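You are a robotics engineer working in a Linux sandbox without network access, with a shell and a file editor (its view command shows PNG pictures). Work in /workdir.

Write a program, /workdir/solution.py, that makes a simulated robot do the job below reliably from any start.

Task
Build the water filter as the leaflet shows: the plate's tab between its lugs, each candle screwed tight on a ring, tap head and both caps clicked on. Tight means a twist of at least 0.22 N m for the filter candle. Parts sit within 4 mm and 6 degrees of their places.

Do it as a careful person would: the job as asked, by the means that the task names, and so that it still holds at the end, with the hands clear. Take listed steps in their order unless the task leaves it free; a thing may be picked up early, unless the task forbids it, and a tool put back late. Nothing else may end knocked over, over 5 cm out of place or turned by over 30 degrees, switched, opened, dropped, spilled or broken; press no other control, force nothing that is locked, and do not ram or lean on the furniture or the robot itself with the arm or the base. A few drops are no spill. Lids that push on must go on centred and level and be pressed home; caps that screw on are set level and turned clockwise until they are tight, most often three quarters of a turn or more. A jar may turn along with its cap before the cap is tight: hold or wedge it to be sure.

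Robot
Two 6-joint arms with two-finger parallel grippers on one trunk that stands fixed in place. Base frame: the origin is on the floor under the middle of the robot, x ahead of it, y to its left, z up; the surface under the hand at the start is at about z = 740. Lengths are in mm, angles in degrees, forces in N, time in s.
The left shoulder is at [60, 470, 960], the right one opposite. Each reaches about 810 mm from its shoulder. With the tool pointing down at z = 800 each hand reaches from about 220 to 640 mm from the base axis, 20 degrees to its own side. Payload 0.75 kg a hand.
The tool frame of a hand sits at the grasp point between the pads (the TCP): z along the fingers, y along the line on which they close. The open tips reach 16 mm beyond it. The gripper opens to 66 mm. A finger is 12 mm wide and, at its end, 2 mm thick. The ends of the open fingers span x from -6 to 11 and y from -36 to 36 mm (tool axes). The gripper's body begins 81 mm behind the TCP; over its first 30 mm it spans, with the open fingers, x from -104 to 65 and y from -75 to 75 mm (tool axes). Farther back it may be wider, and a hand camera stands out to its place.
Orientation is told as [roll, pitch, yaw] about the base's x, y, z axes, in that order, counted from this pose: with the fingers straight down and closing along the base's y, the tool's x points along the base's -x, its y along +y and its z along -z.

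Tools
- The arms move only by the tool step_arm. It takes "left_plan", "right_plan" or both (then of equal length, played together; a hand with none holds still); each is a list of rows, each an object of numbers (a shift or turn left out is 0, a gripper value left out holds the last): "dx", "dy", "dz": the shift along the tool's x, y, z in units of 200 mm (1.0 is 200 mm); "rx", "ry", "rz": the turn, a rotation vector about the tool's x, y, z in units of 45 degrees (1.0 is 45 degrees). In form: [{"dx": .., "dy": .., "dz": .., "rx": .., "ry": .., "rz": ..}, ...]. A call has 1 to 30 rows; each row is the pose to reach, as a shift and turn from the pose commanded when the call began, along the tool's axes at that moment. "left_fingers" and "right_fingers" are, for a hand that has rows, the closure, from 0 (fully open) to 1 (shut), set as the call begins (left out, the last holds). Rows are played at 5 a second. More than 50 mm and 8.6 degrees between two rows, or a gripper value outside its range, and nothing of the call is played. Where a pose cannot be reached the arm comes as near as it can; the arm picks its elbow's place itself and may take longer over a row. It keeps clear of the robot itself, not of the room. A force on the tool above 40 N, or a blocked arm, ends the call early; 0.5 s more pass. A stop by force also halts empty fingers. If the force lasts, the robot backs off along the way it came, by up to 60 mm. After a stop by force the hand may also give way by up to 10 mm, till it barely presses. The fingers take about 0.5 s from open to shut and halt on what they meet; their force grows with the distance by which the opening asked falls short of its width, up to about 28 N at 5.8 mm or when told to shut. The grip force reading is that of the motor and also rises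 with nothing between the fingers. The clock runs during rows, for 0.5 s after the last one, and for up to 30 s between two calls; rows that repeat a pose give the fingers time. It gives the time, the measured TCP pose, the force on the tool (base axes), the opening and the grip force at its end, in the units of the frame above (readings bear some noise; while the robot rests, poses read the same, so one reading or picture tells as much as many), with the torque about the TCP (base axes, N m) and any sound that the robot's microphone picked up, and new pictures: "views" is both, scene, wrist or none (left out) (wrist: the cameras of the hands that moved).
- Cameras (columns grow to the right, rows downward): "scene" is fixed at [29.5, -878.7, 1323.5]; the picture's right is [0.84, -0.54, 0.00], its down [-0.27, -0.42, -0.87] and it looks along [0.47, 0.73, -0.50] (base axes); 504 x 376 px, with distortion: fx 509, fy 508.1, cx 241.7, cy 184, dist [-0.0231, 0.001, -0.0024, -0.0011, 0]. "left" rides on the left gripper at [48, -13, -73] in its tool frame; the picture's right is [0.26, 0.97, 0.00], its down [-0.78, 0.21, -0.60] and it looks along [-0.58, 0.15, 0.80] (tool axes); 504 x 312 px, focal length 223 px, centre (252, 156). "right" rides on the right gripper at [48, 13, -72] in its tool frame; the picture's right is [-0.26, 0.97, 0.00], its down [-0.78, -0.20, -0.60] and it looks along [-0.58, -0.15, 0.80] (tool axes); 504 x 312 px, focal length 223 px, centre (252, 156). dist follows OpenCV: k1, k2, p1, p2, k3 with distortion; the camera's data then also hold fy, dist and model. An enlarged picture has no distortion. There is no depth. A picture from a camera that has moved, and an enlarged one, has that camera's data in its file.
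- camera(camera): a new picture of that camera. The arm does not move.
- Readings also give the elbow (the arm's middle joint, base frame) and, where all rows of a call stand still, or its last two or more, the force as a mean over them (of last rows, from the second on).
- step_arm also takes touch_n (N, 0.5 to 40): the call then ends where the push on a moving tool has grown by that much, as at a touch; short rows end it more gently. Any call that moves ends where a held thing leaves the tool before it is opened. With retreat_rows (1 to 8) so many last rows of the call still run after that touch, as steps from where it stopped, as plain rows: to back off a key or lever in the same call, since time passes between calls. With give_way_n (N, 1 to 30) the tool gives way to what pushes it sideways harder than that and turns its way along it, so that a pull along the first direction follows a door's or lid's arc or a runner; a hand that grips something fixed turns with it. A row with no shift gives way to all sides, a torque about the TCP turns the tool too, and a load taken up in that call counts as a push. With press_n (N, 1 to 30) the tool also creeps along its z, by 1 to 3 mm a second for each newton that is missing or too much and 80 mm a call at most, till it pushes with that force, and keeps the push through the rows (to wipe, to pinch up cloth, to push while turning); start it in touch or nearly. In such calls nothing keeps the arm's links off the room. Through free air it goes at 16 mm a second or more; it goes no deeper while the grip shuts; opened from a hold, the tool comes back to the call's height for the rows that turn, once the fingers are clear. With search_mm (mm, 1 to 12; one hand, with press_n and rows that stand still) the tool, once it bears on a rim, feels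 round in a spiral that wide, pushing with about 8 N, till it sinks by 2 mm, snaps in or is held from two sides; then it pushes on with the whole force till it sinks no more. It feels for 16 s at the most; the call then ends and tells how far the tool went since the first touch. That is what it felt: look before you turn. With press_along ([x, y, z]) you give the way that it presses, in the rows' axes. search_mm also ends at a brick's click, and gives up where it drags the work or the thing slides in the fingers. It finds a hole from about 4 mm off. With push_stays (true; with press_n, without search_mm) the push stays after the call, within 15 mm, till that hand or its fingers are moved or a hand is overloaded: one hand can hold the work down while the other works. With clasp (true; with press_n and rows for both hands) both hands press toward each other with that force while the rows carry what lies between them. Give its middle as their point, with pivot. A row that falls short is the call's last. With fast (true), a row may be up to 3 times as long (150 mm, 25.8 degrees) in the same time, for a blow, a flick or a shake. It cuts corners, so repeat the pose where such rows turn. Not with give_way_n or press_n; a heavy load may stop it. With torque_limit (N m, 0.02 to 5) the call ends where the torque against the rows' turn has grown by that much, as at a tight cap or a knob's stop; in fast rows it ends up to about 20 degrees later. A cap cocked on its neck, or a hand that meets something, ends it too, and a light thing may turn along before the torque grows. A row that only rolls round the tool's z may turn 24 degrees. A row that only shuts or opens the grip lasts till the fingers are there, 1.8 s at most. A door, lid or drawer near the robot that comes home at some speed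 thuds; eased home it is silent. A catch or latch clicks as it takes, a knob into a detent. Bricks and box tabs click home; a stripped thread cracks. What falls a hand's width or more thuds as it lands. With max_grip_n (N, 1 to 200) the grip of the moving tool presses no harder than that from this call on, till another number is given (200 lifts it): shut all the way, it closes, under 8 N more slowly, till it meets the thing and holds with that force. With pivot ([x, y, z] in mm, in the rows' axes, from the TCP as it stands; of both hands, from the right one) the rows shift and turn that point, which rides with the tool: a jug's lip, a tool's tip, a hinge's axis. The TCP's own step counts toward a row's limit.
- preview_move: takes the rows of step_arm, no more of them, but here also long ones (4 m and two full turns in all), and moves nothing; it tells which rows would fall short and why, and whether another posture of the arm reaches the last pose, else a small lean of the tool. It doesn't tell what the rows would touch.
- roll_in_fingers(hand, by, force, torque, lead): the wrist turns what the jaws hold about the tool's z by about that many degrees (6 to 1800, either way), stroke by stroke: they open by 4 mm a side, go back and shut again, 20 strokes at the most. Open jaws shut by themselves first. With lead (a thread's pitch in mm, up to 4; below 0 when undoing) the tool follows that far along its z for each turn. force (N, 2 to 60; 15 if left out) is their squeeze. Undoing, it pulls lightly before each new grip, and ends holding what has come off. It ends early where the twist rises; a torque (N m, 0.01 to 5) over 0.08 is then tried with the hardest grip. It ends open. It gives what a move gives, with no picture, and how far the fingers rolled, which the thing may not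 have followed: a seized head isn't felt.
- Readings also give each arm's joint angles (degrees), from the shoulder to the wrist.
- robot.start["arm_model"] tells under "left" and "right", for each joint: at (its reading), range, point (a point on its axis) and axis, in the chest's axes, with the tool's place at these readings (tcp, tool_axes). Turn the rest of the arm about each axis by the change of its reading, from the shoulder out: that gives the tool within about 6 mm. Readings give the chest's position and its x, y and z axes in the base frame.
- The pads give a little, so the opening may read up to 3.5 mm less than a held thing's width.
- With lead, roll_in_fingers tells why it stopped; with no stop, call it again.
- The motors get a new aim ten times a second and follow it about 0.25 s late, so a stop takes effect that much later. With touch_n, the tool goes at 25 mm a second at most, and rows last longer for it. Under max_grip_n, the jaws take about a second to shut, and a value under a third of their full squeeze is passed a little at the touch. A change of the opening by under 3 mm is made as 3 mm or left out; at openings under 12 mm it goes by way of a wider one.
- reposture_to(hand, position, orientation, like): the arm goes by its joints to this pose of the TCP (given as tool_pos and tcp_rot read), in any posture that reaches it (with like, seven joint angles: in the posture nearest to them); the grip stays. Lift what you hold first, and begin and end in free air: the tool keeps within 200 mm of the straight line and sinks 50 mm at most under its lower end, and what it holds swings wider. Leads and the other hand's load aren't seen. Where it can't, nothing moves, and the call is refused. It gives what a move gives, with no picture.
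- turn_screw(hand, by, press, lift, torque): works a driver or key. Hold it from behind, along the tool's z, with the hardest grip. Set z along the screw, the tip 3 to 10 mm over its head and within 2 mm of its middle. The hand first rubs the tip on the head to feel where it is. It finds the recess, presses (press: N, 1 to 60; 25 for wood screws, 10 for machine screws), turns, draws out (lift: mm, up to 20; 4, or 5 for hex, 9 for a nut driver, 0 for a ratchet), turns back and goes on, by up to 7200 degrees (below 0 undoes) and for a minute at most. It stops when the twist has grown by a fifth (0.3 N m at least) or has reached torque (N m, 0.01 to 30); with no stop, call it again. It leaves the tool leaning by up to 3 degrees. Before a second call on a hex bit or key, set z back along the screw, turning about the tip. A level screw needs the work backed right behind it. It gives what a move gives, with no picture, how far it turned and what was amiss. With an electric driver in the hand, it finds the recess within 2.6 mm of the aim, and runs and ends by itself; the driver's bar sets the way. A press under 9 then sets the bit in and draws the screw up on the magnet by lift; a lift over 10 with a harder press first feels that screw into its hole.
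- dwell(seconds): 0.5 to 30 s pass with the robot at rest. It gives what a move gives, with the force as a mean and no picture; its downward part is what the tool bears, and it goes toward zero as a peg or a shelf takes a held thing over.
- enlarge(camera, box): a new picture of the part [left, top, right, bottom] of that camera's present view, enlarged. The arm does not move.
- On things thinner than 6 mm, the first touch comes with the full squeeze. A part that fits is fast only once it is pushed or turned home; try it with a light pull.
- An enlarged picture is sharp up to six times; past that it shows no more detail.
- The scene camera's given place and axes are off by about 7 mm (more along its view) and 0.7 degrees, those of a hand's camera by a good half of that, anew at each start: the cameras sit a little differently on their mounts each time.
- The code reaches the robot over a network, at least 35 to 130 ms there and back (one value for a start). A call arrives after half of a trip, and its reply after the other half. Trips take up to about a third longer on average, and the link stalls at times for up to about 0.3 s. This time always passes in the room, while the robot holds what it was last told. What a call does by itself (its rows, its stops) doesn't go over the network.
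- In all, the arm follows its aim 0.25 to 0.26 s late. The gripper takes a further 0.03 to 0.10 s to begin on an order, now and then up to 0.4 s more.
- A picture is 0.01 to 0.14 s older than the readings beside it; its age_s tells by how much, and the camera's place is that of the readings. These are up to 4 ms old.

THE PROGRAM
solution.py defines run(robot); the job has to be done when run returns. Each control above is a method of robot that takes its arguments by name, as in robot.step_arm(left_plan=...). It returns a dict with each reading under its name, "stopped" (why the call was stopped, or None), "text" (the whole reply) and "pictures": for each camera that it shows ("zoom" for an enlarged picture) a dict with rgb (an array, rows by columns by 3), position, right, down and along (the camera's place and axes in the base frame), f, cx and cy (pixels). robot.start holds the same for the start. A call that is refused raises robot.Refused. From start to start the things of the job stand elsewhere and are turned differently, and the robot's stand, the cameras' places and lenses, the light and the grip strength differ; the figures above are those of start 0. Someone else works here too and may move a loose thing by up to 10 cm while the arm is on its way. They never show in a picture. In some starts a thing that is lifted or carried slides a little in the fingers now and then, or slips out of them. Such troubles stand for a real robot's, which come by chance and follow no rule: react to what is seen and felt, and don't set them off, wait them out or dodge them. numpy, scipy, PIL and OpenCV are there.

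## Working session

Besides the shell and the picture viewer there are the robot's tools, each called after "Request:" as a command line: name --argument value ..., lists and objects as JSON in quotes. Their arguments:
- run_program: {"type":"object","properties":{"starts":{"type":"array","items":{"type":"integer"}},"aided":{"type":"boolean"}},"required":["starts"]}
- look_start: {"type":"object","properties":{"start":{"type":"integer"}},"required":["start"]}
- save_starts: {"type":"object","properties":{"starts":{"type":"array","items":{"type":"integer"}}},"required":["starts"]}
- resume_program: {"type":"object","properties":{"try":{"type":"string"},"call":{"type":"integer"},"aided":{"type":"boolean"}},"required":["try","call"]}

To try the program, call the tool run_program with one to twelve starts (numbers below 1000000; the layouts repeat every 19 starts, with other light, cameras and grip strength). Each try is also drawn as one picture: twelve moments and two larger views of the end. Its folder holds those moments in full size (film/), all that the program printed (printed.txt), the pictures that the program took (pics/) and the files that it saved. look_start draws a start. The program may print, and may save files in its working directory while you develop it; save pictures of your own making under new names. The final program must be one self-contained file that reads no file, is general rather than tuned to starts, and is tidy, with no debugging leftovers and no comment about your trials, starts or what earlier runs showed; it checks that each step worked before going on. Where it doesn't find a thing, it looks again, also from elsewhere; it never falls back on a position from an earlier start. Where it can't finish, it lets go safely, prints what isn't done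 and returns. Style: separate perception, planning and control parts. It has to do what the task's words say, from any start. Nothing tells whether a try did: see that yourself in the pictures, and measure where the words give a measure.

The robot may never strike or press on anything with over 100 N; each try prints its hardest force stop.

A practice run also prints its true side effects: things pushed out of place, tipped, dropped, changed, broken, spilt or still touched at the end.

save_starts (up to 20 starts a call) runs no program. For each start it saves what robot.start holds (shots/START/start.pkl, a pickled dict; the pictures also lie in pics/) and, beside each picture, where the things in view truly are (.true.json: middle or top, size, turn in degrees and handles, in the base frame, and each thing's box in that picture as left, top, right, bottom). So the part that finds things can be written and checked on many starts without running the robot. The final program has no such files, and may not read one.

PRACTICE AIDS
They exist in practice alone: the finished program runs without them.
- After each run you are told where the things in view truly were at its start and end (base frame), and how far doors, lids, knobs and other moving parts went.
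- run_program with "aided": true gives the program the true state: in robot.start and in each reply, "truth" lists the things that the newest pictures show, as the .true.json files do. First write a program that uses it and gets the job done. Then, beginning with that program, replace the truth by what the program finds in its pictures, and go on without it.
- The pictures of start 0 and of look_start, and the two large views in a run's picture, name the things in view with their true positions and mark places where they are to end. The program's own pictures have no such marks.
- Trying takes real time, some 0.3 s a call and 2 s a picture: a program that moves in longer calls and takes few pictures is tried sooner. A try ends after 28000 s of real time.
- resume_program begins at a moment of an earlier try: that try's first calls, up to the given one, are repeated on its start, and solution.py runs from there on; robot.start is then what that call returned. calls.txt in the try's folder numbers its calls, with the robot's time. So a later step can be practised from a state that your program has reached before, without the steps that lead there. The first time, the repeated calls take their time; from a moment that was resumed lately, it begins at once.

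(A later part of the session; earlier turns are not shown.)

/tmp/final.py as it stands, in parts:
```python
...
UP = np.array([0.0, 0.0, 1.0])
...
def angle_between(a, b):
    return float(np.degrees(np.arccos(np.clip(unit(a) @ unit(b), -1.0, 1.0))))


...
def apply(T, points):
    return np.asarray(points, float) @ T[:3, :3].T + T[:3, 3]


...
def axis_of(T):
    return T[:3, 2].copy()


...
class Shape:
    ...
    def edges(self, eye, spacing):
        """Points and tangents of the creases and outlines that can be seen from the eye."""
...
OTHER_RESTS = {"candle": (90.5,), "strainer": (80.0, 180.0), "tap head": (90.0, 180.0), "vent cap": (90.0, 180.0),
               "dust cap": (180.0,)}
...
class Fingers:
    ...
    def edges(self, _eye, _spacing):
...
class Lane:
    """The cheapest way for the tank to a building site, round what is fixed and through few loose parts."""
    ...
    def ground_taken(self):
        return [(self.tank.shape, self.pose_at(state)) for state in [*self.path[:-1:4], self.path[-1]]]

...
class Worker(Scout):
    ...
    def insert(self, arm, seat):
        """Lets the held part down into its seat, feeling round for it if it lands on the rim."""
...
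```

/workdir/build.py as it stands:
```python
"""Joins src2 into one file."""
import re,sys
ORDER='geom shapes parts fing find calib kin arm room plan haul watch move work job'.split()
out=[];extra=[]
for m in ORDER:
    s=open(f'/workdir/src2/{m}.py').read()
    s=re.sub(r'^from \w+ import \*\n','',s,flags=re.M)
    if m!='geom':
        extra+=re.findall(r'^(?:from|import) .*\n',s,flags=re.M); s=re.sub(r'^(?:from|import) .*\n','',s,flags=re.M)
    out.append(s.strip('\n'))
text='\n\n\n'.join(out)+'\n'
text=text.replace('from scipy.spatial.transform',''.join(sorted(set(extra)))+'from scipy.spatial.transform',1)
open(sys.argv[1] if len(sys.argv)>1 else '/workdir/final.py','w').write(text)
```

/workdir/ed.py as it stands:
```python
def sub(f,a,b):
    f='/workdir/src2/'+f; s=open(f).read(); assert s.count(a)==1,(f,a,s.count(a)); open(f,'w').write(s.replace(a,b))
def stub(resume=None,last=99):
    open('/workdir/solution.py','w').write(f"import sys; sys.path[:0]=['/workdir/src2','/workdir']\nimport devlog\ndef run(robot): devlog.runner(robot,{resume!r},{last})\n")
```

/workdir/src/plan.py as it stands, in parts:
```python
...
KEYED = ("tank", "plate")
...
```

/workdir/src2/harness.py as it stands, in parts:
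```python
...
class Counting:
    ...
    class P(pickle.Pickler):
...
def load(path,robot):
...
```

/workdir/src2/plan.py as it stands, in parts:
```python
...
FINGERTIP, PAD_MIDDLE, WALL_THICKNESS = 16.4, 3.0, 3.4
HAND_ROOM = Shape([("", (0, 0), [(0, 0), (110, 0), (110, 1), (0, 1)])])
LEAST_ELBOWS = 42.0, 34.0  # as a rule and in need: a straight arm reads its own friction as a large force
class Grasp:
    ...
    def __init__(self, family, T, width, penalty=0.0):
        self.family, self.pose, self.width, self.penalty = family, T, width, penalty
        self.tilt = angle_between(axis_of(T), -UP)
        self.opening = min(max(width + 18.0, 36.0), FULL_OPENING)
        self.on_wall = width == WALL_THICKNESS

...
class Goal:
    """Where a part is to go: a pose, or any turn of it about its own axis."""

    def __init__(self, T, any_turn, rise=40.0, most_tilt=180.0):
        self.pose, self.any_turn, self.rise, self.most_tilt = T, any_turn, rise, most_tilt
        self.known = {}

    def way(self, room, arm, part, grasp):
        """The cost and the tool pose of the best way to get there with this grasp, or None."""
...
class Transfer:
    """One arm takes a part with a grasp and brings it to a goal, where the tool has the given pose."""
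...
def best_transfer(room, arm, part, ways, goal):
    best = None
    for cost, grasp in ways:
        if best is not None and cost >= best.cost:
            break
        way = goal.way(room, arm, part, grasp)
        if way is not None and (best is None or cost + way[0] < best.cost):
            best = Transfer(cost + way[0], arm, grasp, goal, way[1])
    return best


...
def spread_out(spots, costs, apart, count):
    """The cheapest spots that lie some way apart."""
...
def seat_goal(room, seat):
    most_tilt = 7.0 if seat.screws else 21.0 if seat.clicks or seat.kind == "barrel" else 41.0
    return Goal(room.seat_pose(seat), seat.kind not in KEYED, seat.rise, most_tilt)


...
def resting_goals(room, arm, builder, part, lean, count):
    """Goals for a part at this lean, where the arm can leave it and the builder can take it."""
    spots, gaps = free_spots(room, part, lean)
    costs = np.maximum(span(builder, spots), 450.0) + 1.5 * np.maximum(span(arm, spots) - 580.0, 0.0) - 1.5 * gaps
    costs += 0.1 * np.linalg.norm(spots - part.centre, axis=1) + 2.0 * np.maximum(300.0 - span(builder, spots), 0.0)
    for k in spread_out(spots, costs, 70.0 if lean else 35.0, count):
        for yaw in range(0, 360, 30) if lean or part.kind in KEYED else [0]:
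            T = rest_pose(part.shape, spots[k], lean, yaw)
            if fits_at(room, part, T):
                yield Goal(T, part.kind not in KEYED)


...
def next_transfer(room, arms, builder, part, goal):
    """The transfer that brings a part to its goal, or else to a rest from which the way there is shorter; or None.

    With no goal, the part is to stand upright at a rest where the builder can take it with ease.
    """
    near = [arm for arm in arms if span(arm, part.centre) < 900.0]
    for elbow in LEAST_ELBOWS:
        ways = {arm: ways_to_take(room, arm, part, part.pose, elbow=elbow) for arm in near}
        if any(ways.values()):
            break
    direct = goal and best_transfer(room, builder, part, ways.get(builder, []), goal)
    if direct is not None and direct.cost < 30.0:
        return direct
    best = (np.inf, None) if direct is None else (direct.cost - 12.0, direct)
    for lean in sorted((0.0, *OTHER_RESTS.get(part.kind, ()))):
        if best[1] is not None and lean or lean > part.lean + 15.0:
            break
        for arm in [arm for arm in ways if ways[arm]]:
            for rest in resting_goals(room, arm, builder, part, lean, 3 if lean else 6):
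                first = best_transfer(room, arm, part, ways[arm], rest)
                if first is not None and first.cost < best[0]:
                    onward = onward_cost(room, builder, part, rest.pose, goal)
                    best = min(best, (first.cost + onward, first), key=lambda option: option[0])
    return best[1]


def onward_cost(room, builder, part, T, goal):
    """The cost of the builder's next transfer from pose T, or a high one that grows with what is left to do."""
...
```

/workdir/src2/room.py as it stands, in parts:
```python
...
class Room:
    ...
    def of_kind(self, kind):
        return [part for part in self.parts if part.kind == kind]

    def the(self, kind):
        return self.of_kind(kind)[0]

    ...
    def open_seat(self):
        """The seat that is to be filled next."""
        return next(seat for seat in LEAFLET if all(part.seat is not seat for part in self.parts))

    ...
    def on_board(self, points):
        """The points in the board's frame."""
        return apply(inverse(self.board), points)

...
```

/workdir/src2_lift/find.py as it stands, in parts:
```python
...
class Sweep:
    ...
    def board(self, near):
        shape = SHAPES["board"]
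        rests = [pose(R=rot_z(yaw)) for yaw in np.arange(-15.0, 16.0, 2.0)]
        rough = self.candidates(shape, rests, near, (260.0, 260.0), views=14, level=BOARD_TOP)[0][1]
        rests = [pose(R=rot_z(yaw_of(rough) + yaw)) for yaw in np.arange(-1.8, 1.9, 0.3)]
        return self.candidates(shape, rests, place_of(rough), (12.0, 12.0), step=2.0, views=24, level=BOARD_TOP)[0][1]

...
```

View /tmp/a.png

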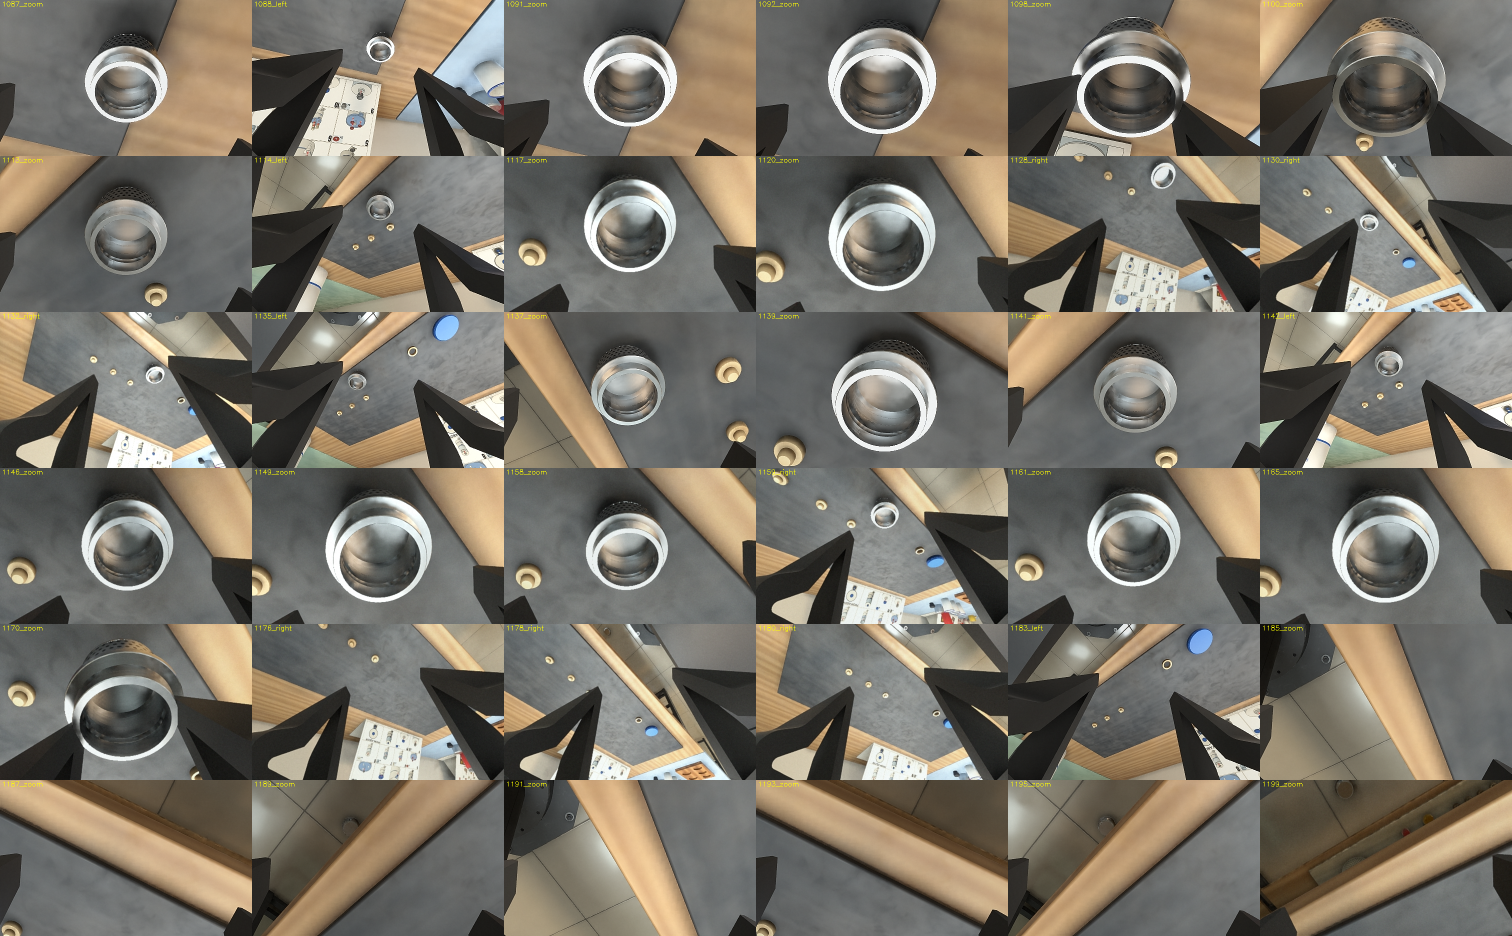

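```bash
cd /workdir && cat src2/room.py; grep -n "TABLE_SEAM\|TABLE_FRONT\|BOARD_HALF =" src2/*.py | cut -c1-160; cat src2/harness.py; ls runs/069_start120 | grep pkl
```

```text
from parts import *
from arm import *

# =============================================================================
# Planning: what is in the way
# =============================================================================

# Balls (x, y, z, radius) that cover a finger, y counted from its pad, and the rest of the hand, in the tool frame.
FINGER_BALLS = np.array([(x, y, z, r) for xs, y, z, r in [
    ((1, 6.5), 1, 14.2, 2.3), ((0, 7), 2.3, 8, 3.2), ((-3, 3, 9), 3.5, 1, 4), ((-5, 2, 9), 6, -8, 6),
    ((-7, 1, 9), 9, -19, 8), ((-8, 9), 12, -32, 11), ((-10, 4, 17), 14, -48, 13), ((-8, 12), 14, -68, 14)] for x in xs])
HAND_BALLS = np.array([(x, y, -98, 19) for x in (-15, 15) for y in (-60, -30, 0, 30, 60)] + [
    (0, 0, -125, 38), (0, 0, -160, 36), (0, 0, -200, 38), (48, -12, -78, 18), (48, 12, -78, 18), (35, 0, -95, 18),
    (-80, 0, -120, 32), (-50, 0, -135, 24)], float)
FOREARM_RADIUS = 38.0
CRUISE = 900.0  # hand and load travel above this height, which clears the loose parts even if they have been moved

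# Furniture: the robot's own stand in the base frame, the leaflet and the wall behind the board in the board's frame.
ROBOT_STAND = Shape(boxes=[("", (-200, -600, 0), (205, 600, 825))])
LEAFLET_STAND, LEAFLET_POSE = Shape(boxes=[("", (0, -60, 0), (150, 600, 330))]), pose([185.0, 0.0, -12.0], rot_y(22.0))
WALL = Shape(boxes=[("", (310, -1000, -12), (500, 1000, 800))])


# How far a part may be from the pose expected of it: shifts (mm) and turns (degrees) along the base axes.
STANDING = vec(30.0, 30.0, 0.6, 0.2, 0.2, 10.0)
SEATED = vec(30.0, 30.0, 1.0, 0.4, 0.4, 10.0)
LOOSE = vec(30.0, 30.0, 6.0, 6.0, 6.0, 10.0)


class Part:
    """A part as far as it is known. It is lost till it has been found, and has a seat once it is fitted."""

    def __init__(self, kind, T, shape=None):
        self.kind, self.shape = kind, shape or SHAPES[kind]
        self.seat, self.lost = None, True
        self.expect(T, LOOSE)

    def expect(self, T, spread):
        """Begins a new stay: earlier sightings no longer tell where the part is."""
        self.stay = Stay(self.shape, T, spread)

    def renew(self, T=None):
        """Begins a new stay that rests as the last one did, after the part may have slid."""
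        T = self.pose if T is None else T
        self.expect(slid(self.stay.expected, T), self.stay.spread)
        self.stay.pose = T

    def rests_like(self, T, spread):
        """Takes the height and the lean that are expected in this stay from pose T."""
        self.stay.expected, self.stay.spread = slid(T, self.pose), spread

    @property
    def pose(self):
        return self.stay.pose

    @property
    def centre(self):
        return apply(self.pose, self.shape.centre)

    @property
    def lean(self):
        return angle_between(axis_of(self.pose), UP)


class Room:
    """What is known to stand on the table."""

    reserved = ()  # shapes and poses that nothing may be set down on

    def __init__(self):
        self.board, self.holders = None, []
        self.parts = [Part(kind, pose(UP * BOARD_TOP)) for kind in INVENTORY]

    def of_kind(self, kind):
        return [part for part in self.parts if part.kind == kind]

    def the(self, kind):
        return self.of_kind(kind)[0]

    def stack(self):
        return [part for part in self.parts if part.kind == "tank" or part.seat is not None]

    def datum(self):
        """The part of the filter that shows best from above."""
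        return [part for part in self.stack() if part.kind in ("tank", "plate", "lid")][-1]

    def open_seat(self):
        """The seat that is to be filled next."""
        return next(seat for seat in LEAFLET if all(part.seat is not seat for part in self.parts))

    def deck(self, points):
        """The height of the filter's top under each point; beyond its rim, the rim's."""
        datum = self.datum()
        beyond = np.linalg.norm((points - place_of(datum.pose))[..., :2], axis=-1) > 83.0
        return datum.pose[2, 3] + DECKS[datum.kind] + 8.5 * beyond

    def support(self, point):
        """The height of what a thing would come to rest on if it dropped from a point."""
        datum = self.datum()
        over_filter = datum.kind in DECKS and norm((point - place_of(datum.pose))[:2]) < 83.0
        return float(self.deck(point) if over_filter else self.ground(point))

    def move_stack(self, before, after, without=()):
        """Moves the filter's parts along with one of them, which has slid from one pose to another."""
        for part in self.stack():
            if part not in without:
                part.renew(slid(before, after) @ inverse(before) @ part.pose)

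    def fog(self):
        """The height up to which the parts that are lost may stand anywhere."""
        return max([(part.pose[2, 3] if part.seat else BOARD_TOP) + part.shape.hull[:, 2].max()
                    for part in self.parts if part.lost], default=TABLE_TOP)

    def seat_pose(self, seat):
        return self.the(seat.carrier).pose @ pose(seat.place)

    def on_board(self, points):
        """The points in the board's frame."""
        return apply(inverse(self.board), points)

    def ground(self, points, margin=0.0):
        """The height of the board or the table under each point."""
        if self.board is None:
            return np.full(np.shape(points)[:-1], BOARD_TOP)
        over = (np.abs(self.on_board(points)[..., :2]) < BOARD_HALF + np.asarray(margin)[..., None]).all(-1)
        return np.where(over, BOARD_TOP, TABLE_TOP)

    def ground_lines(self):
        """The ends of the straight edges that the board and the tables show."""
        corners = [vec(x, y, 0.0) * [*BOARD_HALF, 1.0] for x, y in ((-1, -1), (1, -1), (1, 1), (-1, 1))]
        lines = [(a + UP * z, b + UP * z) for a, b in zip(corners, corners[1:] + corners[:1])
                 for z in (0.0, TABLE_TOP - BOARD_TOP)]
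        corner = vec(TABLE_FRONT, TABLE_SEAM, TABLE_TOP - BOARD_TOP)
        return apply(self.board, lines + [(corner, corner + [0.0, 1300.0, 0.0]), (corner, corner + [500.0, 0.0, 0.0])])

    def things(self, without=()):
        return ([(part.shape, part.pose) for part in self.parts if part not in without and not part.lost]
                + [(shape, pose([*stay.pose[:2, 3], BOARD_TOP])) for shape, stay in self.holders])

    def strays(self):
        """The lost parts at the places where they were last known to be."""
        return [(part.shape, part.pose) for part in self.parts if part.lost and part.centre[:2].any()]

    @property
    def leaflet(self):
        return LEAFLET_STAND, self.board @ LEAFLET_POSE

    def obstacles(self, without=()):
        behind = [] if self.board is None else [self.leaflet, (WALL, self.board)]
        tall_strays = [(shape, T) for shape, T in self.strays() if shape.size > 50.0]
        return self.things(without) + tall_strays + [(ROBOT_STAND, pose())] + behind


def outline_of(shape, T, spacing=12.0):
    """Points round the ground that a shape covers."""
    corners = cv2.convexHull(apply(T, shape.hull)[:, :2].astype(np.float32))[:, 0]
    corners = np.vstack([corners, corners[0]])
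    lengths = np.r_[0.0, np.cumsum(np.linalg.norm(np.diff(corners, axis=0), axis=1))]
    steps = np.linspace(0.0, lengths[-1], int(lengths[-1] / spacing) + 8, endpoint=False)
    return np.c_[np.interp(steps, lengths, corners[:, 0]), np.interp(steps, lengths, corners[:, 1])]


def gap_to(obstacles, points, radii, enough=40.0):
    """The smallest gap between some balls and the obstacles, if it is less than enough."""
    for shape, T in obstacles:
        local = apply(inverse(T), points)
        near = np.linalg.norm(local - shape.centre, axis=1) - radii < shape.size + enough
        if near.any():
            enough = min(enough, float((shape.distance(local[near]) - radii[near]).min()))
    return enough


def arm_balls(arm, q, opening):
    """Centres and radii of the balls that cover the fingers, the hand and the forearm, in that order."""
    elbow, wrist, tool = arm.linkage.chain(q)
    finger = FINGER_BALLS + [0.0, opening / 2, 0.0, 0.0]
    hand = np.vstack([finger, finger * [1, -1, 1, 1], HAND_BALLS])
    forearm = np.linspace(wrist, elbow, 8)[1:]
    return np.vstack([apply(tool, hand[:, :3]), forearm]), np.r_[hand[:, 3], np.full(len(forearm), FOREARM_RADIUS)]


def posture(arm, T):
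    """Joint angles for a tool pose, if they are well clear of the joints' ends and of singular postures."""
    q = arm.linkage.inverse(T)
    if q is None:
        return None
    low, high = arm.linkage.limits.T
    inside = ((q > low + 4.0) & (q < high - 4.0)).all()
    return q if inside and 28.0 < q[2] < 150.0 and abs(q[3]) < 115.0 and q[4] > 14.0 else None


def loaded_balls(arm, q, opening=None, load=None):
    """The arm's balls, and the points of a load (part, pose in the tool frame) or else of what it holds."""
    points, radii = arm_balls(arm, q, arm.opening if opening is None else opening)
    part, in_hand = load or (arm.held, arm.in_hand)
    if part is None:
        return points, radii
    skin = apply(arm.linkage.forward(q) @ in_hand, part.shape.skin)
    return np.vstack([points, skin]), np.r_[radii, np.zeros(len(skin))]


def lowest(arm, q):
    points, radii = loaded_balls(arm, q)
    return float((points[:, 2] - radii).min())


def free_gap(room, arm, q, opening=None, load=None):
    """The gap that the arm and its load have to everything that is known, at this posture."""
    points, radii = loaded_balls(arm, q, opening, load)
    above = float((points[:, 2] - radii - room.ground(points, radii + 10.0)).min())
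    return min(above, gap_to(room.obstacles([load[0] if load else arm.held]), points, radii))


def joint_line(a, b, step=4.0):
    count = int(np.abs((b - a) * [1.0, 1.0, 1.0, 0.7, 0.7, 0.55]).max() / step) + 1
    return list(np.linspace(a, b, count + 1)[1:])


def route(room, arm, goal):
    """A joint path from the arm's posture to the goal, with a wide margin to all things if there is one."""
    for margin, give in ((28.0, 2.0), (14.0, 5.0)):
        path = route_with_margin(room, arm, goal, margin, give)
        if path is not None:
            return path
    raise Setback(f"the {arm.side} arm has no free way")


def route_with_margin(room, arm, goal, margin, give):
    """A path that keeps high and has this margin, or about its ends as much as they have less some give; or None."""
    start, floor = arm.joints, max(CRUISE, room.fog() + 15.0)
    ends = [(place_of(arm.linkage.forward(q)), free_gap(room, arm, q) - give) for q in (start, goal)]

    def clear(a, b):
        for q in joint_line(a, b, 2.0):
            tcp = place_of(arm.linkage.forward(q))
            if free_gap(room, arm, q) < min([margin] + [gap + 0.15 * norm((tcp - end)[:2]) for end, gap in ends]):
                return False
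            if lowest(arm, q) < floor and min(norm((tcp - end)[:2]) for end, _ in ends) > 70.0:
                return False
        return True

    def ways_out(q):
        """Paths that lift the tool from a posture, higher and higher, drawn in to the shoulder where they must."""
        path, T = [q], arm.linkage.forward(q)
        inward = unit((arm.linkage.shoulder - place_of(T)) * [1.0, 1.0, 0.0])
        yield path
        for _ in range(14):
            for shift in (UP * 30.0, UP * 25.0 + inward * 15.0, UP * 15.0 + inward * 25.0):
                higher = posture(arm, shifted(T, shift))
                if higher is not None and clear(path[-1], higher):
                    path, T = path + [higher], shifted(T, shift)
                    break
            else:
                return
            yield path

    if clear(start, goal):
        return joint_line(start, goal)
    outs, ins = list(ways_out(start)), list(ways_out(goal))

    def height(path):
        return arm.linkage.forward(path[-1])[2, 3]

    levels = np.arange(min(height(outs[0]), height(ins[0])) + 30.0, max(height(outs[-1]), height(ins[-1])) + 30.0, 30.0)
    tried = set()
    for level in levels:
        out, into = (min(paths, key=lambda path: abs(height(path) - level)) for paths in (outs, ins))
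        if (len(out), len(into)) not in tried:
            tried.add((len(out), len(into)))
            if clear(out[-1], into[-1]):
                return out[1:] + joint_line(out[-1], into[-1]) + into[-2::-1]
    rng = np.random.default_rng(0)
    for _ in range(60):
        via = (outs[-1][-1] + ins[-1][-1]) / 2 + rng.normal(size=6) * [15, 15, 15, 5, 10, 5] + [0, -15, 0, 0, 0, 0]
        if posture(arm, arm.linkage.forward(via)) is not None and clear(outs[-1][-1], via) and clear(via, ins[-1][-1]):
            return outs[-1][1:] + joint_line(outs[-1][-1], via) + joint_line(via, ins[-1][-1]) + ins[-1][-2::-1]
    return None


def look_pose(arm, target, distance, R):
    """The tool pose with these axes whose camera has the target at that distance, just short of the fingertips."""
    eye = place_of(arm.mount)
    sight = unit(vec(0.0, 0.0, 62.0) - eye)
    return pose(target - R @ (eye + sight * distance), R)


def looks_at(room, arm, target, distance, wish):
    """Free postures that look at the target, first those that are nearest to the wished side, tilt and roll."""
    ahead = heading(target - arm.linkage.shoulder)
    options = [(side, tilt, wish[2] * share, far) for side in (-40, -20, 0, 20, 40) for tilt in range(-20, 61, 10)
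               for share in (1.0, 0.5) for far in (1.0, 1.3, 1.7, 2.2)]
    options.sort(key=lambda option: np.abs(np.subtract(option, [*wish, 1.0])) @ [1 / 2, 1.0, 1 / 3, 50.0])
    for side, tilt, roll, far in options:
        q = posture(arm, look_pose(arm, target, distance * far, tool_axes(ahead + side, tilt) @ rot_z(roll)))
        if q is not None and q[2] > 44.0 and lowest(arm, q) > room.fog() + 20.0 and free_gap(room, arm, q) > 30.0:
            yield q


def find_look(room, arm, target, distance, wish, share_seen=lambda tool: 1.0):
    """The first posture to look from that shows enough of what is to be seen, or else the best of the first few."""
    best = -1.0, None
    for q in itertools.islice(looks_at(room, arm, target, distance, wish), 16):
        best = max(best, (share_seen(arm.linkage.forward(q)), q), key=lambda look: look[0])
        if best[0] > 0.6:
            break
    if best[1] is None:
        raise Setback(f"the {arm.side} arm finds no place to look from")
    return best[1]
src2/parts.py:8:BOARD_HALF = vec(170.0, 420.0)
src2/parts.py:9:TABLE_FRONT, TABLE_SEAM = -220.0, -580.0  # in the board's frame: the table's near edge, and where the next table begins
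src2/plan.py:180:    beside = (y < -BOARD_HALF[1] - radius - 15.0) & (y > TABLE_SEAM + foot + 15.0) & (x > TABLE_FRONT + 20.0 + radius)
src2/plan.py:181:    beside |= (y < TABLE_SEAM - foot - 15.0) & (x > -280.0 + radius)
src2/room.py:133:        corner = vec(TABLE_FRONT, TABLE_SEAM, TABLE_TOP - BOARD_TOP)
"""Development only: counts calls, keeps checkpoints, resumes."""
import pickle, os, io
class Counting:
    def __init__(s,robot,n=0): s._r=robot; s.start=robot.start; s.Refused=robot.Refused; s.n=n
    def __getattr__(s,k):
        f=getattr(s._r,k)
        def g(*a,**kw):
            s.n+=1; r=f(*a,**kw)
            if k not in ('camera','enlarge'):
                with open('replies.txt','a') as o: o.write(f"#{s.n} {k} { {a:(len(b) if a.endswith('plan') else b) for a,b in kw.items()} }\n"+r['text']+'\n')
            return r
        return g
def dump(job,path):
    import parts, shapes
    names={id(v):k for k,v in parts.SHAPES.items()}
    class P(pickle.Pickler):
        def persistent_id(s,o): return 'robot' if isinstance(o,Counting) else names.get(id(o))
    with open(path,'wb') as f: P(f).dump(job)
def load(path,robot):
    import parts
    class U(pickle.Unpickler):
        def persistent_load(s,k): return robot if k=='robot' else parts.SHAPES[k]
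    job=U(open(path,'rb')).load()
    for p in job.room.parts:
        if p.seat: p.seat=next(s for s in parts.LEAFLET if s.kind==p.seat.kind and abs(s.place-p.seat.place).max()<1)
    return job

def spy(Arm):
    old=Arm.play
    def play(self,commands,**o):
        before=self.joints.copy(); known=self.aim_known
        r=old(self,commands,**o)
        with open('moves.pkl','ab') as f: pickle.dump(dict(n=self.robot.n,side=self.side,before=before,cmd=commands[-1],prev=commands[-2] if len(commands)>1 else None,q=self.joints,F=self.force,M=self.moment,held=self.held and self.held.kind,stopped=r,known=known),f)
        return r
    Arm.play=play
ck00_0.pkl
ck01_24.pkl
ck02_42.pkl
ck03_139.pkl
ck04_334.pkl
ck05_405.pkl
ck06_474.pkl
ck07_515.pkl
ck08_558.pkl
ck09_598.pkl
ck10_638.pkl
ck11_718.pkl
ck12_796.pkl
ck13_886.pkl
ck14_938.pkl
ck15_1009.pkl
ck16_1084.pkl
ck17_1167.pkl
fail_1168.pkl
fail_1169.pkl
views.pkl
```

```bash
cd /workdir && cp -r src2 bak_2105 && python3 - <<'E'
from ed import *
sub('parts.py',"TABLE_FRONT, TABLE_SEAM = -220.0, -580.0  # in the board's frame: the table's near edge, and where the next table begins",
"""# In the board's frame: the near edges of the table and of the one to its right, and the seam between the two.
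TABLE_FRONT, NEXT_FRONT, TABLE_SEAM = -220.0, -310.0, -580.0""")
sub('room.py','''    def ground_lines(self):''','''    def to_edge(self, points):
        """How far the points are from the tables' near edges."""
        x, y, _ = self.on_board(points).T
        return np.minimum(x - NEXT_FRONT, np.hypot(np.maximum(x - TABLE_FRONT, 0.0), np.maximum(TABLE_SEAM - y, 0.0)))

    def ground_lines(self):''')
sub('plan.py',"(x > -280.0 + radius)","(x > NEXT_FRONT + 30.0 + radius)")
E
sed -n 1,14p src2/parts.py
cat > /tmp/ev.py <<'E'
import sys,glob,time
sys.path.insert(0,'/workdir/src2')
from job import *
import harness, plan
from multiprocessing import Pool
class R:
    start={}; Refused=Exception
def one(d):
    out=[]
    for ck,kind in ((3,None),(4,'tap head'),(6,'vent cap'),(15,'strainer'),(16,'dust cap')):
        f=glob.glob(d+'/ck%02d_*.pkl'%ck)
        if not f: continue
        job=harness.load(f[0],harness.Counting(R())); room=job.room
        if kind is None:
            lane=Lane(room,job.right,job.arms); room.reserved=lane.ground_taken()
            ps=[(p,None) for p in room.of_kind('candle')[:2]]
        else: ps=[(room.the(kind),seat_goal(room,room.open_seat()))]
        for p,g in ps:
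            t=next_transfer(room,job.arms,job.right,p,g)
            if t is None: out.append('%s None'%p.kind[:3]); continue
            if t.goal is g: out.append('%s direct         '%p.kind[:3]); continue
            T=t.goal.pose; c=apply(T,p.shape.centre)
            on=onward_cost(room,job.right,p,T,g)
            out.append('%s e%3.0f t%2.0f c%3.0f+%3.0f'%(p.kind[:3],room.to_edge(c),angle_between(axis_of(t.tool),-UP),t.cost,on))
    return d[5:]+' bx%.0f | '%room.board[0,3]+' | '.join(out)
if __name__=='__main__':
    ds=sorted(glob.glob('runs/069_*'))+['runs/067_start%d'%s for s in (113,)]+['runs/063_start%d'%s for s in (95,97)]+['runs/061_start%d'%s for s in (77,79,80,81)]
    with Pool(6) as P:
        for l in P.imap(one,ds): print(l,flush=True)
E
nproc; time OMP_NUM_THREADS=1 python3 /tmp/ev.py
```

```text
from shapes import *

# =============================================================================
# The parts. Each part's frame has z = 0 at its foot; +x points to the tank's tap and the plate's tab.
# =============================================================================

TABLE_TOP, BOARD_TOP = 740.0, 752.0
BOARD_HALF = vec(170.0, 420.0)
# In the board's frame: the near edges of the table and of the one to its right, and the seam between the two.
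TABLE_FRONT, NEXT_FRONT, TABLE_SEAM = -220.0, -310.0, -580.0
SOCKET = vec(127.6, 0.0, 0.0)
STUDS = [bearing(a) * 46.0 for a in (60.0, 300.0, 180.0)]
STUD_PROFILE = [(5.9, 17.2), (5.9, 34.5), (5.2, 35.5), (5.2, 37.2), (0.0, 37.2)]

2
069_start120 bx445 | can e220 t 0 c  1+  0 | can e140 t 0 c 10+195 | tap e 80 t 0 c  6+ 10 | ven direct          | str e 90 t 0 c  0+  7 | dus e 90 t 0 c  0+ 13
069_start121 bx553 | can e110 t 0 c  0+  0 | can e110 t 0 c  4+  0 | tap e 80 t20 c 13+ 10 | ven direct          | str e 90 t18 c 27+184 | dus e 90 t10 c  6+ 16
069_start122 bx443 | can e 80 t 0 c  0+  0 | can e 80 t 0 c  0+  0 | tap direct          | ven direct          | str e 90 t10 c  3+  6 | dus e 90 t10 c  3+ 12
069_start123 bx445 | can e190 t 0 c  0+  0 | can e190 t 0 c  0+  0 | tap direct          | ven direct          | str e 90 t 0 c  2+  6 | dus e 90 t 0 c  1+ 12
069_start124 bx555 | can e 90 t 0 c  0+  0 | can e 60 t35 c 14+  0 | tap e 80 t10 c 10+ 13 | ven direct          | str e 90 t30 c  9+  6 | dus e 90 t10 c  5+ 17
069_start125 bx451 | can e200 t 0 c  2+  0 | can e 60 t 0 c  0+  0 | tap direct          | ven direct          | str e 90 t10 c  3+  6 | dus e 90 t 0 c  2+ 12
069_start126 bx506 | can e 60 t35 c 11+  0 | can None | tap direct          | ven direct          | str e 90 t20 c  5+  6 | dus e 90 t10 c  2+ 14
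069_start127 bx437 | can e140 t 0 c  0+  0 | can e114 t 0 c  0+  0 | tap direct          | ven direct          | str e110 t10 c  5+  6 | dus direct         
069_start128 bx430 | can e100 t 0 c  1+  0 | can e100 t 0 c  1+  0 | tap direct          | ven direct          | str e120 t20 c  8+  6 | dus e 90 t 0 c  2+ 12
069_start129 bx491 | can e130 t 0 c  0+  0 | can e130 t 0 c  0+  0 | tap e 80 t 0 c  7+ 11 | ven direct          | str e 90 t10 c  5+  6 | dus e 90 t 0 c  2+ 15
069_start130 bx501 | can e260 t20 c  7+  0 | can e110 t 0 c  0+  0 | tap e 80 t10 c  9+ 10 | ven direct          | str e 90 t20 c  5+  6 | dus e 90 t 0 c  2+ 15
069_start131 bx446 | can e200 t 0 c  3+  0 | can e200 t 0 c  0+  0 | tap e 80 t 0 c  6+  9 | ven direct          | str e 90 t20 c  5+  6 | dus e 90 t 0 c  1+ 12
067_start113 bx499 | can e130 t 0 c  0+  0 | can e130 t19 c 13+196 | tap e 80 t10 c  8+  9 | ven direct          | str e 90 t10 c  3+  8 | dus e 90 t 0 c  0+ 16
063_start95 bx447 | can e 60 t55 c 27+  0 | can e100 t 0 c  2+197 | tap direct          | ven direct          | str e 90 t20 c  6+  7 | dus direct         
063_start97 bx552 | can e130 t 0 c  0+  0 | can e130 t 0 c  7+  0 | tap e 80 t10 c 10+ 13 | ven direct          | str e 90 t30 c 10+  6 | dus e 90 t10 c  4+ 17
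061_start77 bx487 | can e 60 t 0 c  6+  0 | can e100 t19 c 21+197 | tap direct          | ven direct          | str e 90 t10 c  4+  6 | dus e 90 t10 c  3+ 12
061_start79 bx436 | can e250 t 0 c  0+  0 | can e270 t 0 c  1+  0 | tap e 80 t 0 c  6+  9 | ven direct          | str e 90 t 0 c  0+  7 | dus e 90 t 0 c  0+ 12
061_start80 bx530 | can e 60 t 0 c  0+  0 | can e100 t 0 c 17+197 | tap direct          | ven direct          | str e 90 t20 c  6+  7 | dus e 90 t10 c  6+ 14
061_start81 bx484 | can e140 t 0 c  0+  0 | can e160 t 0 c  4+  0 | tap direct          | ven direct          | str e 90 t10 c  4+  7 | dus e 90 t10 c  3+ 12
real	4m51.264s
user	9m25.567s
sys	0m1.657s
```

```bash
cd /workdir && python3 - <<'E'
from ed import *
sub('plan.py','''HAND_ROOM =''','''ROLLING_ROOM = 180.0  # a part that drops or topples this far from the table's edge seldom rolls off
HAND_ROOM =''')
sub('plan.py','''    def __init__(self, T, any_turn, rise=40.0, most_tilt=180.0):
        self.pose, self.any_turn, self.rise, self.most_tilt = T, any_turn, rise, most_tilt
''','''    def __init__(self, T, any_turn, rise=40.0, most_tilt=180.0, penalty=0.0):
        self.pose, self.any_turn, self.rise, self.most_tilt, self.penalty = T, any_turn, rise, most_tilt, penalty
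''')
sub('plan.py','''        if way is not None and (best is None or cost + way[0] < best.cost):
            best = Transfer(cost + way[0], arm, grasp, goal, way[1])
    return best
''','''        if way is not None and (best is None or cost + way[0] < best.cost):
            best = Transfer(cost + way[0], arm, grasp, goal, way[1])
    return best
''')
sub('plan.py','''    for k in spread_out(spots, costs, 70.0 if lean else 35.0, count):
''','''    exposure = np.maximum(ROLLING_ROOM - room.to_edge(spots), 0.0) * (part.kind in OTHER_RESTS)
    for k in spread_out(spots, costs + 1.5 * exposure, 70.0 if lean else 35.0, count):
''')
sub('plan.py','''                yield Goal(T, part.kind not in KEYED)
''','''                yield Goal(T, part.kind not in KEYED, penalty=0.1 * exposure[k])
''')
sub('plan.py','''                    onward = onward_cost(room, builder, part, rest.pose, goal)
''','''                    onward = rest.penalty + onward_cost(room, builder, part, rest.pose, goal)
''')
E
time OMP_NUM_THREADS=1 python3 /tmp/ev.py
```

```text
069_start120 bx445 | can e220 t 0 c  1+  0 | can e180 t 0 c 10+195 | tap e180 t10 c 11+ 12 | ven direct          | str e180 t10 c  3+ 11 | dus e140 t 0 c  0+ 15
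069_start121 bx553 | can e180 t 0 c  0+  0 | can e180 t 0 c  4+  0 | tap e110 t20 c 13+ 13 | ven direct          | str e180 t18 c 27+191 | dus e 90 t10 c  6+ 16
069_start122 bx443 | can e260 t 0 c  0+  0 | can e260 t 0 c  0+  0 | tap direct          | ven direct          | str e180 t20 c  7+  6 | dus e180 t10 c  5+ 15
069_start123 bx445 | can e190 t 0 c  0+  0 | can e220 t 0 c  0+  0 | tap direct          | ven direct          | str e180 t10 c  5+  8 | dus e180 t 0 c  2+ 18
069_start124 bx555 | can e230 t 0 c  0+  0 | can e230 t35 c 14+  0 | tap e100 t10 c 10+ 17 | ven direct          | str e180 t30 c  9+ 18 | dus e 90 t10 c  6+ 16
069_start125 bx451 | can e200 t 0 c  2+  0 | can e210 t 0 c  0+  0 | tap direct          | ven direct          | str e180 t10 c  5+  8 | dus e180 t10 c  6+ 15
069_start126 bx506 | can e220 t20 c 12+  0 | can None | tap direct          | ven direct          | str e180 t20 c  7+ 11 | dus e110 t10 c  6+ 12
069_start127 bx437 | can e180 t 0 c  0+  0 | can e180 t 0 c  0+  0 | tap direct          | ven direct          | str e180 t10 c  5+  8 | dus direct         
069_start128 bx430 | can e180 t 0 c  1+  0 | can e180 t 0 c  1+  0 | tap direct          | ven direct          | str e180 t20 c  9+  7 | dus e180 t10 c  5+ 13
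069_start129 bx491 | can e200 t 0 c  0+  0 | can e200 t 0 c  0+  0 | tap e160 t10 c  9+ 16 | ven direct          | str e180 t20 c  5+ 12 | dus e140 t 0 c  1+ 21
069_start130 bx501 | can e260 t20 c  7+  0 | can e180 t 0 c  0+  0 | tap e160 t10 c 11+ 16 | ven direct          | str e160 t20 c  5+ 11 | dus e160 t10 c  6+ 19
069_start131 bx446 | can e200 t 0 c  3+  0 | can e200 t 0 c  0+  0 | tap e180 t10 c 10+ 12 | ven direct          | str e160 t20 c  5+  7 | dus e180 t10 c  6+ 15
067_start113 bx499 | can e210 t 0 c  0+  0 | can e200 t19 c 13+196 | tap e140 t10 c  9+ 15 | ven direct          | str e180 t20 c  6+ 11 | dus e110 t10 c  4+ 15
063_start95 bx447 | can e198 t55 c 27+  0 | can e180 t 0 c  2+197 | tap direct          | ven direct          | str e180 t20 c  6+  8 | dus direct         
063_start97 bx552 | can e180 t 0 c  0+  0 | can e180 t 0 c  7+  0 | tap e 80 t10 c 10+ 13 | ven direct          | str e130 t20 c  6+ 14 | dus e 90 t10 c  4+ 17
061_start77 bx487 | can e180 t 0 c  6+  0 | can e180 t19 c 22+197 | tap direct          | ven direct          | str e180 t20 c  5+ 11 | dus e180 t10 c  6+ 18
061_start79 bx436 | can e250 t 0 c  0+  0 | can e270 t 0 c  1+  0 | tap e180 t10 c 10+ 12 | ven direct          | str e180 t10 c  4+  8 | dus e180 t 0 c  2+ 17
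061_start80 bx530 | can e180 t 0 c  0+  0 | can e180 t 0 c 18+198 | tap direct          | ven direct          | str e180 t20 c  7+ 15 | dus e180 t30 c 13+ 17
061_start81 bx484 | can e180 t 0 c  0+  0 | can e180 t 0 c  4+  0 | tap direct          | ven direct          | str e180 t20 c  7+ 10 | dus e180 t20 c  9+ 16
real	4m6.693s
user	8m3.526s
sys	0m1.413s
```

```bash
cd /workdir && python3 build.py solution.py; python3 lint.py solution.py; awk 'length>120' solution.py; cp solution.py built_2120.py; diff built_2005.py built_2120.py
```

```text
unused def run
unused arg edges _eye
unused arg edges _spacing
stored only set()
dups []
544c544,545
< TABLE_FRONT, TABLE_SEAM = -220.0, -580.0  # in the board's frame: the table's near edge, and where the next table begins
---
> # In the board's frame: the near edges of the table and of the one to its right, and the seam between the two.
> TABLE_FRONT, NEXT_FRONT, TABLE_SEAM = -220.0, -310.0, -580.0
1367a1369,1373
>     def to_edge(self, points):
>         """How far the points are from the tables' near edges."""
>         x, y, _ = self.on_board(points).T
>         return np.minimum(x - NEXT_FRONT, np.hypot(np.maximum(x - TABLE_FRONT, 0.0), np.maximum(TABLE_SEAM - y, 0.0)))
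> 
1555a1562
> ROLLING_ROOM = 180.0  # a part that drops or topples this far from the table's edge seldom rolls off
1663,1664c1670,1671
<     def __init__(self, T, any_turn, rise=40.0, most_tilt=180.0):
<         self.pose, self.any_turn, self.rise, self.most_tilt = T, any_turn, rise, most_tilt
---
>     def __init__(self, T, any_turn, rise=40.0, most_tilt=180.0, penalty=0.0):
>         self.pose, self.any_turn, self.rise, self.most_tilt, self.penalty = T, any_turn, rise, most_tilt, penalty
1729c1736
<     beside |= (y < TABLE_SEAM - foot - 15.0) & (x > -280.0 + radius)
---
>     beside |= (y < TABLE_SEAM - foot - 15.0) & (x > NEXT_FRONT + 30.0 + radius)
1781c1788,1789
<     for k in spread_out(spots, costs, 70.0 if lean else 35.0, count):
---
>     exposure = np.maximum(ROLLING_ROOM - room.to_edge(spots), 0.0) * (part.kind in OTHER_RESTS)
>     for k in spread_out(spots, costs + 1.5 * exposure, 70.0 if lean else 35.0, count):
1785c1793
<                 yield Goal(T, part.kind not in KEYED)
---
>                 yield Goal(T, part.kind not in KEYED, penalty=0.1 * exposure[k])
1817c1825
<                     onward = onward_cost(room, builder, part, rest.pose, goal)
---
>                     onward = rest.penalty + onward_cost(room, builder, part, rest.pose, goal)
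```

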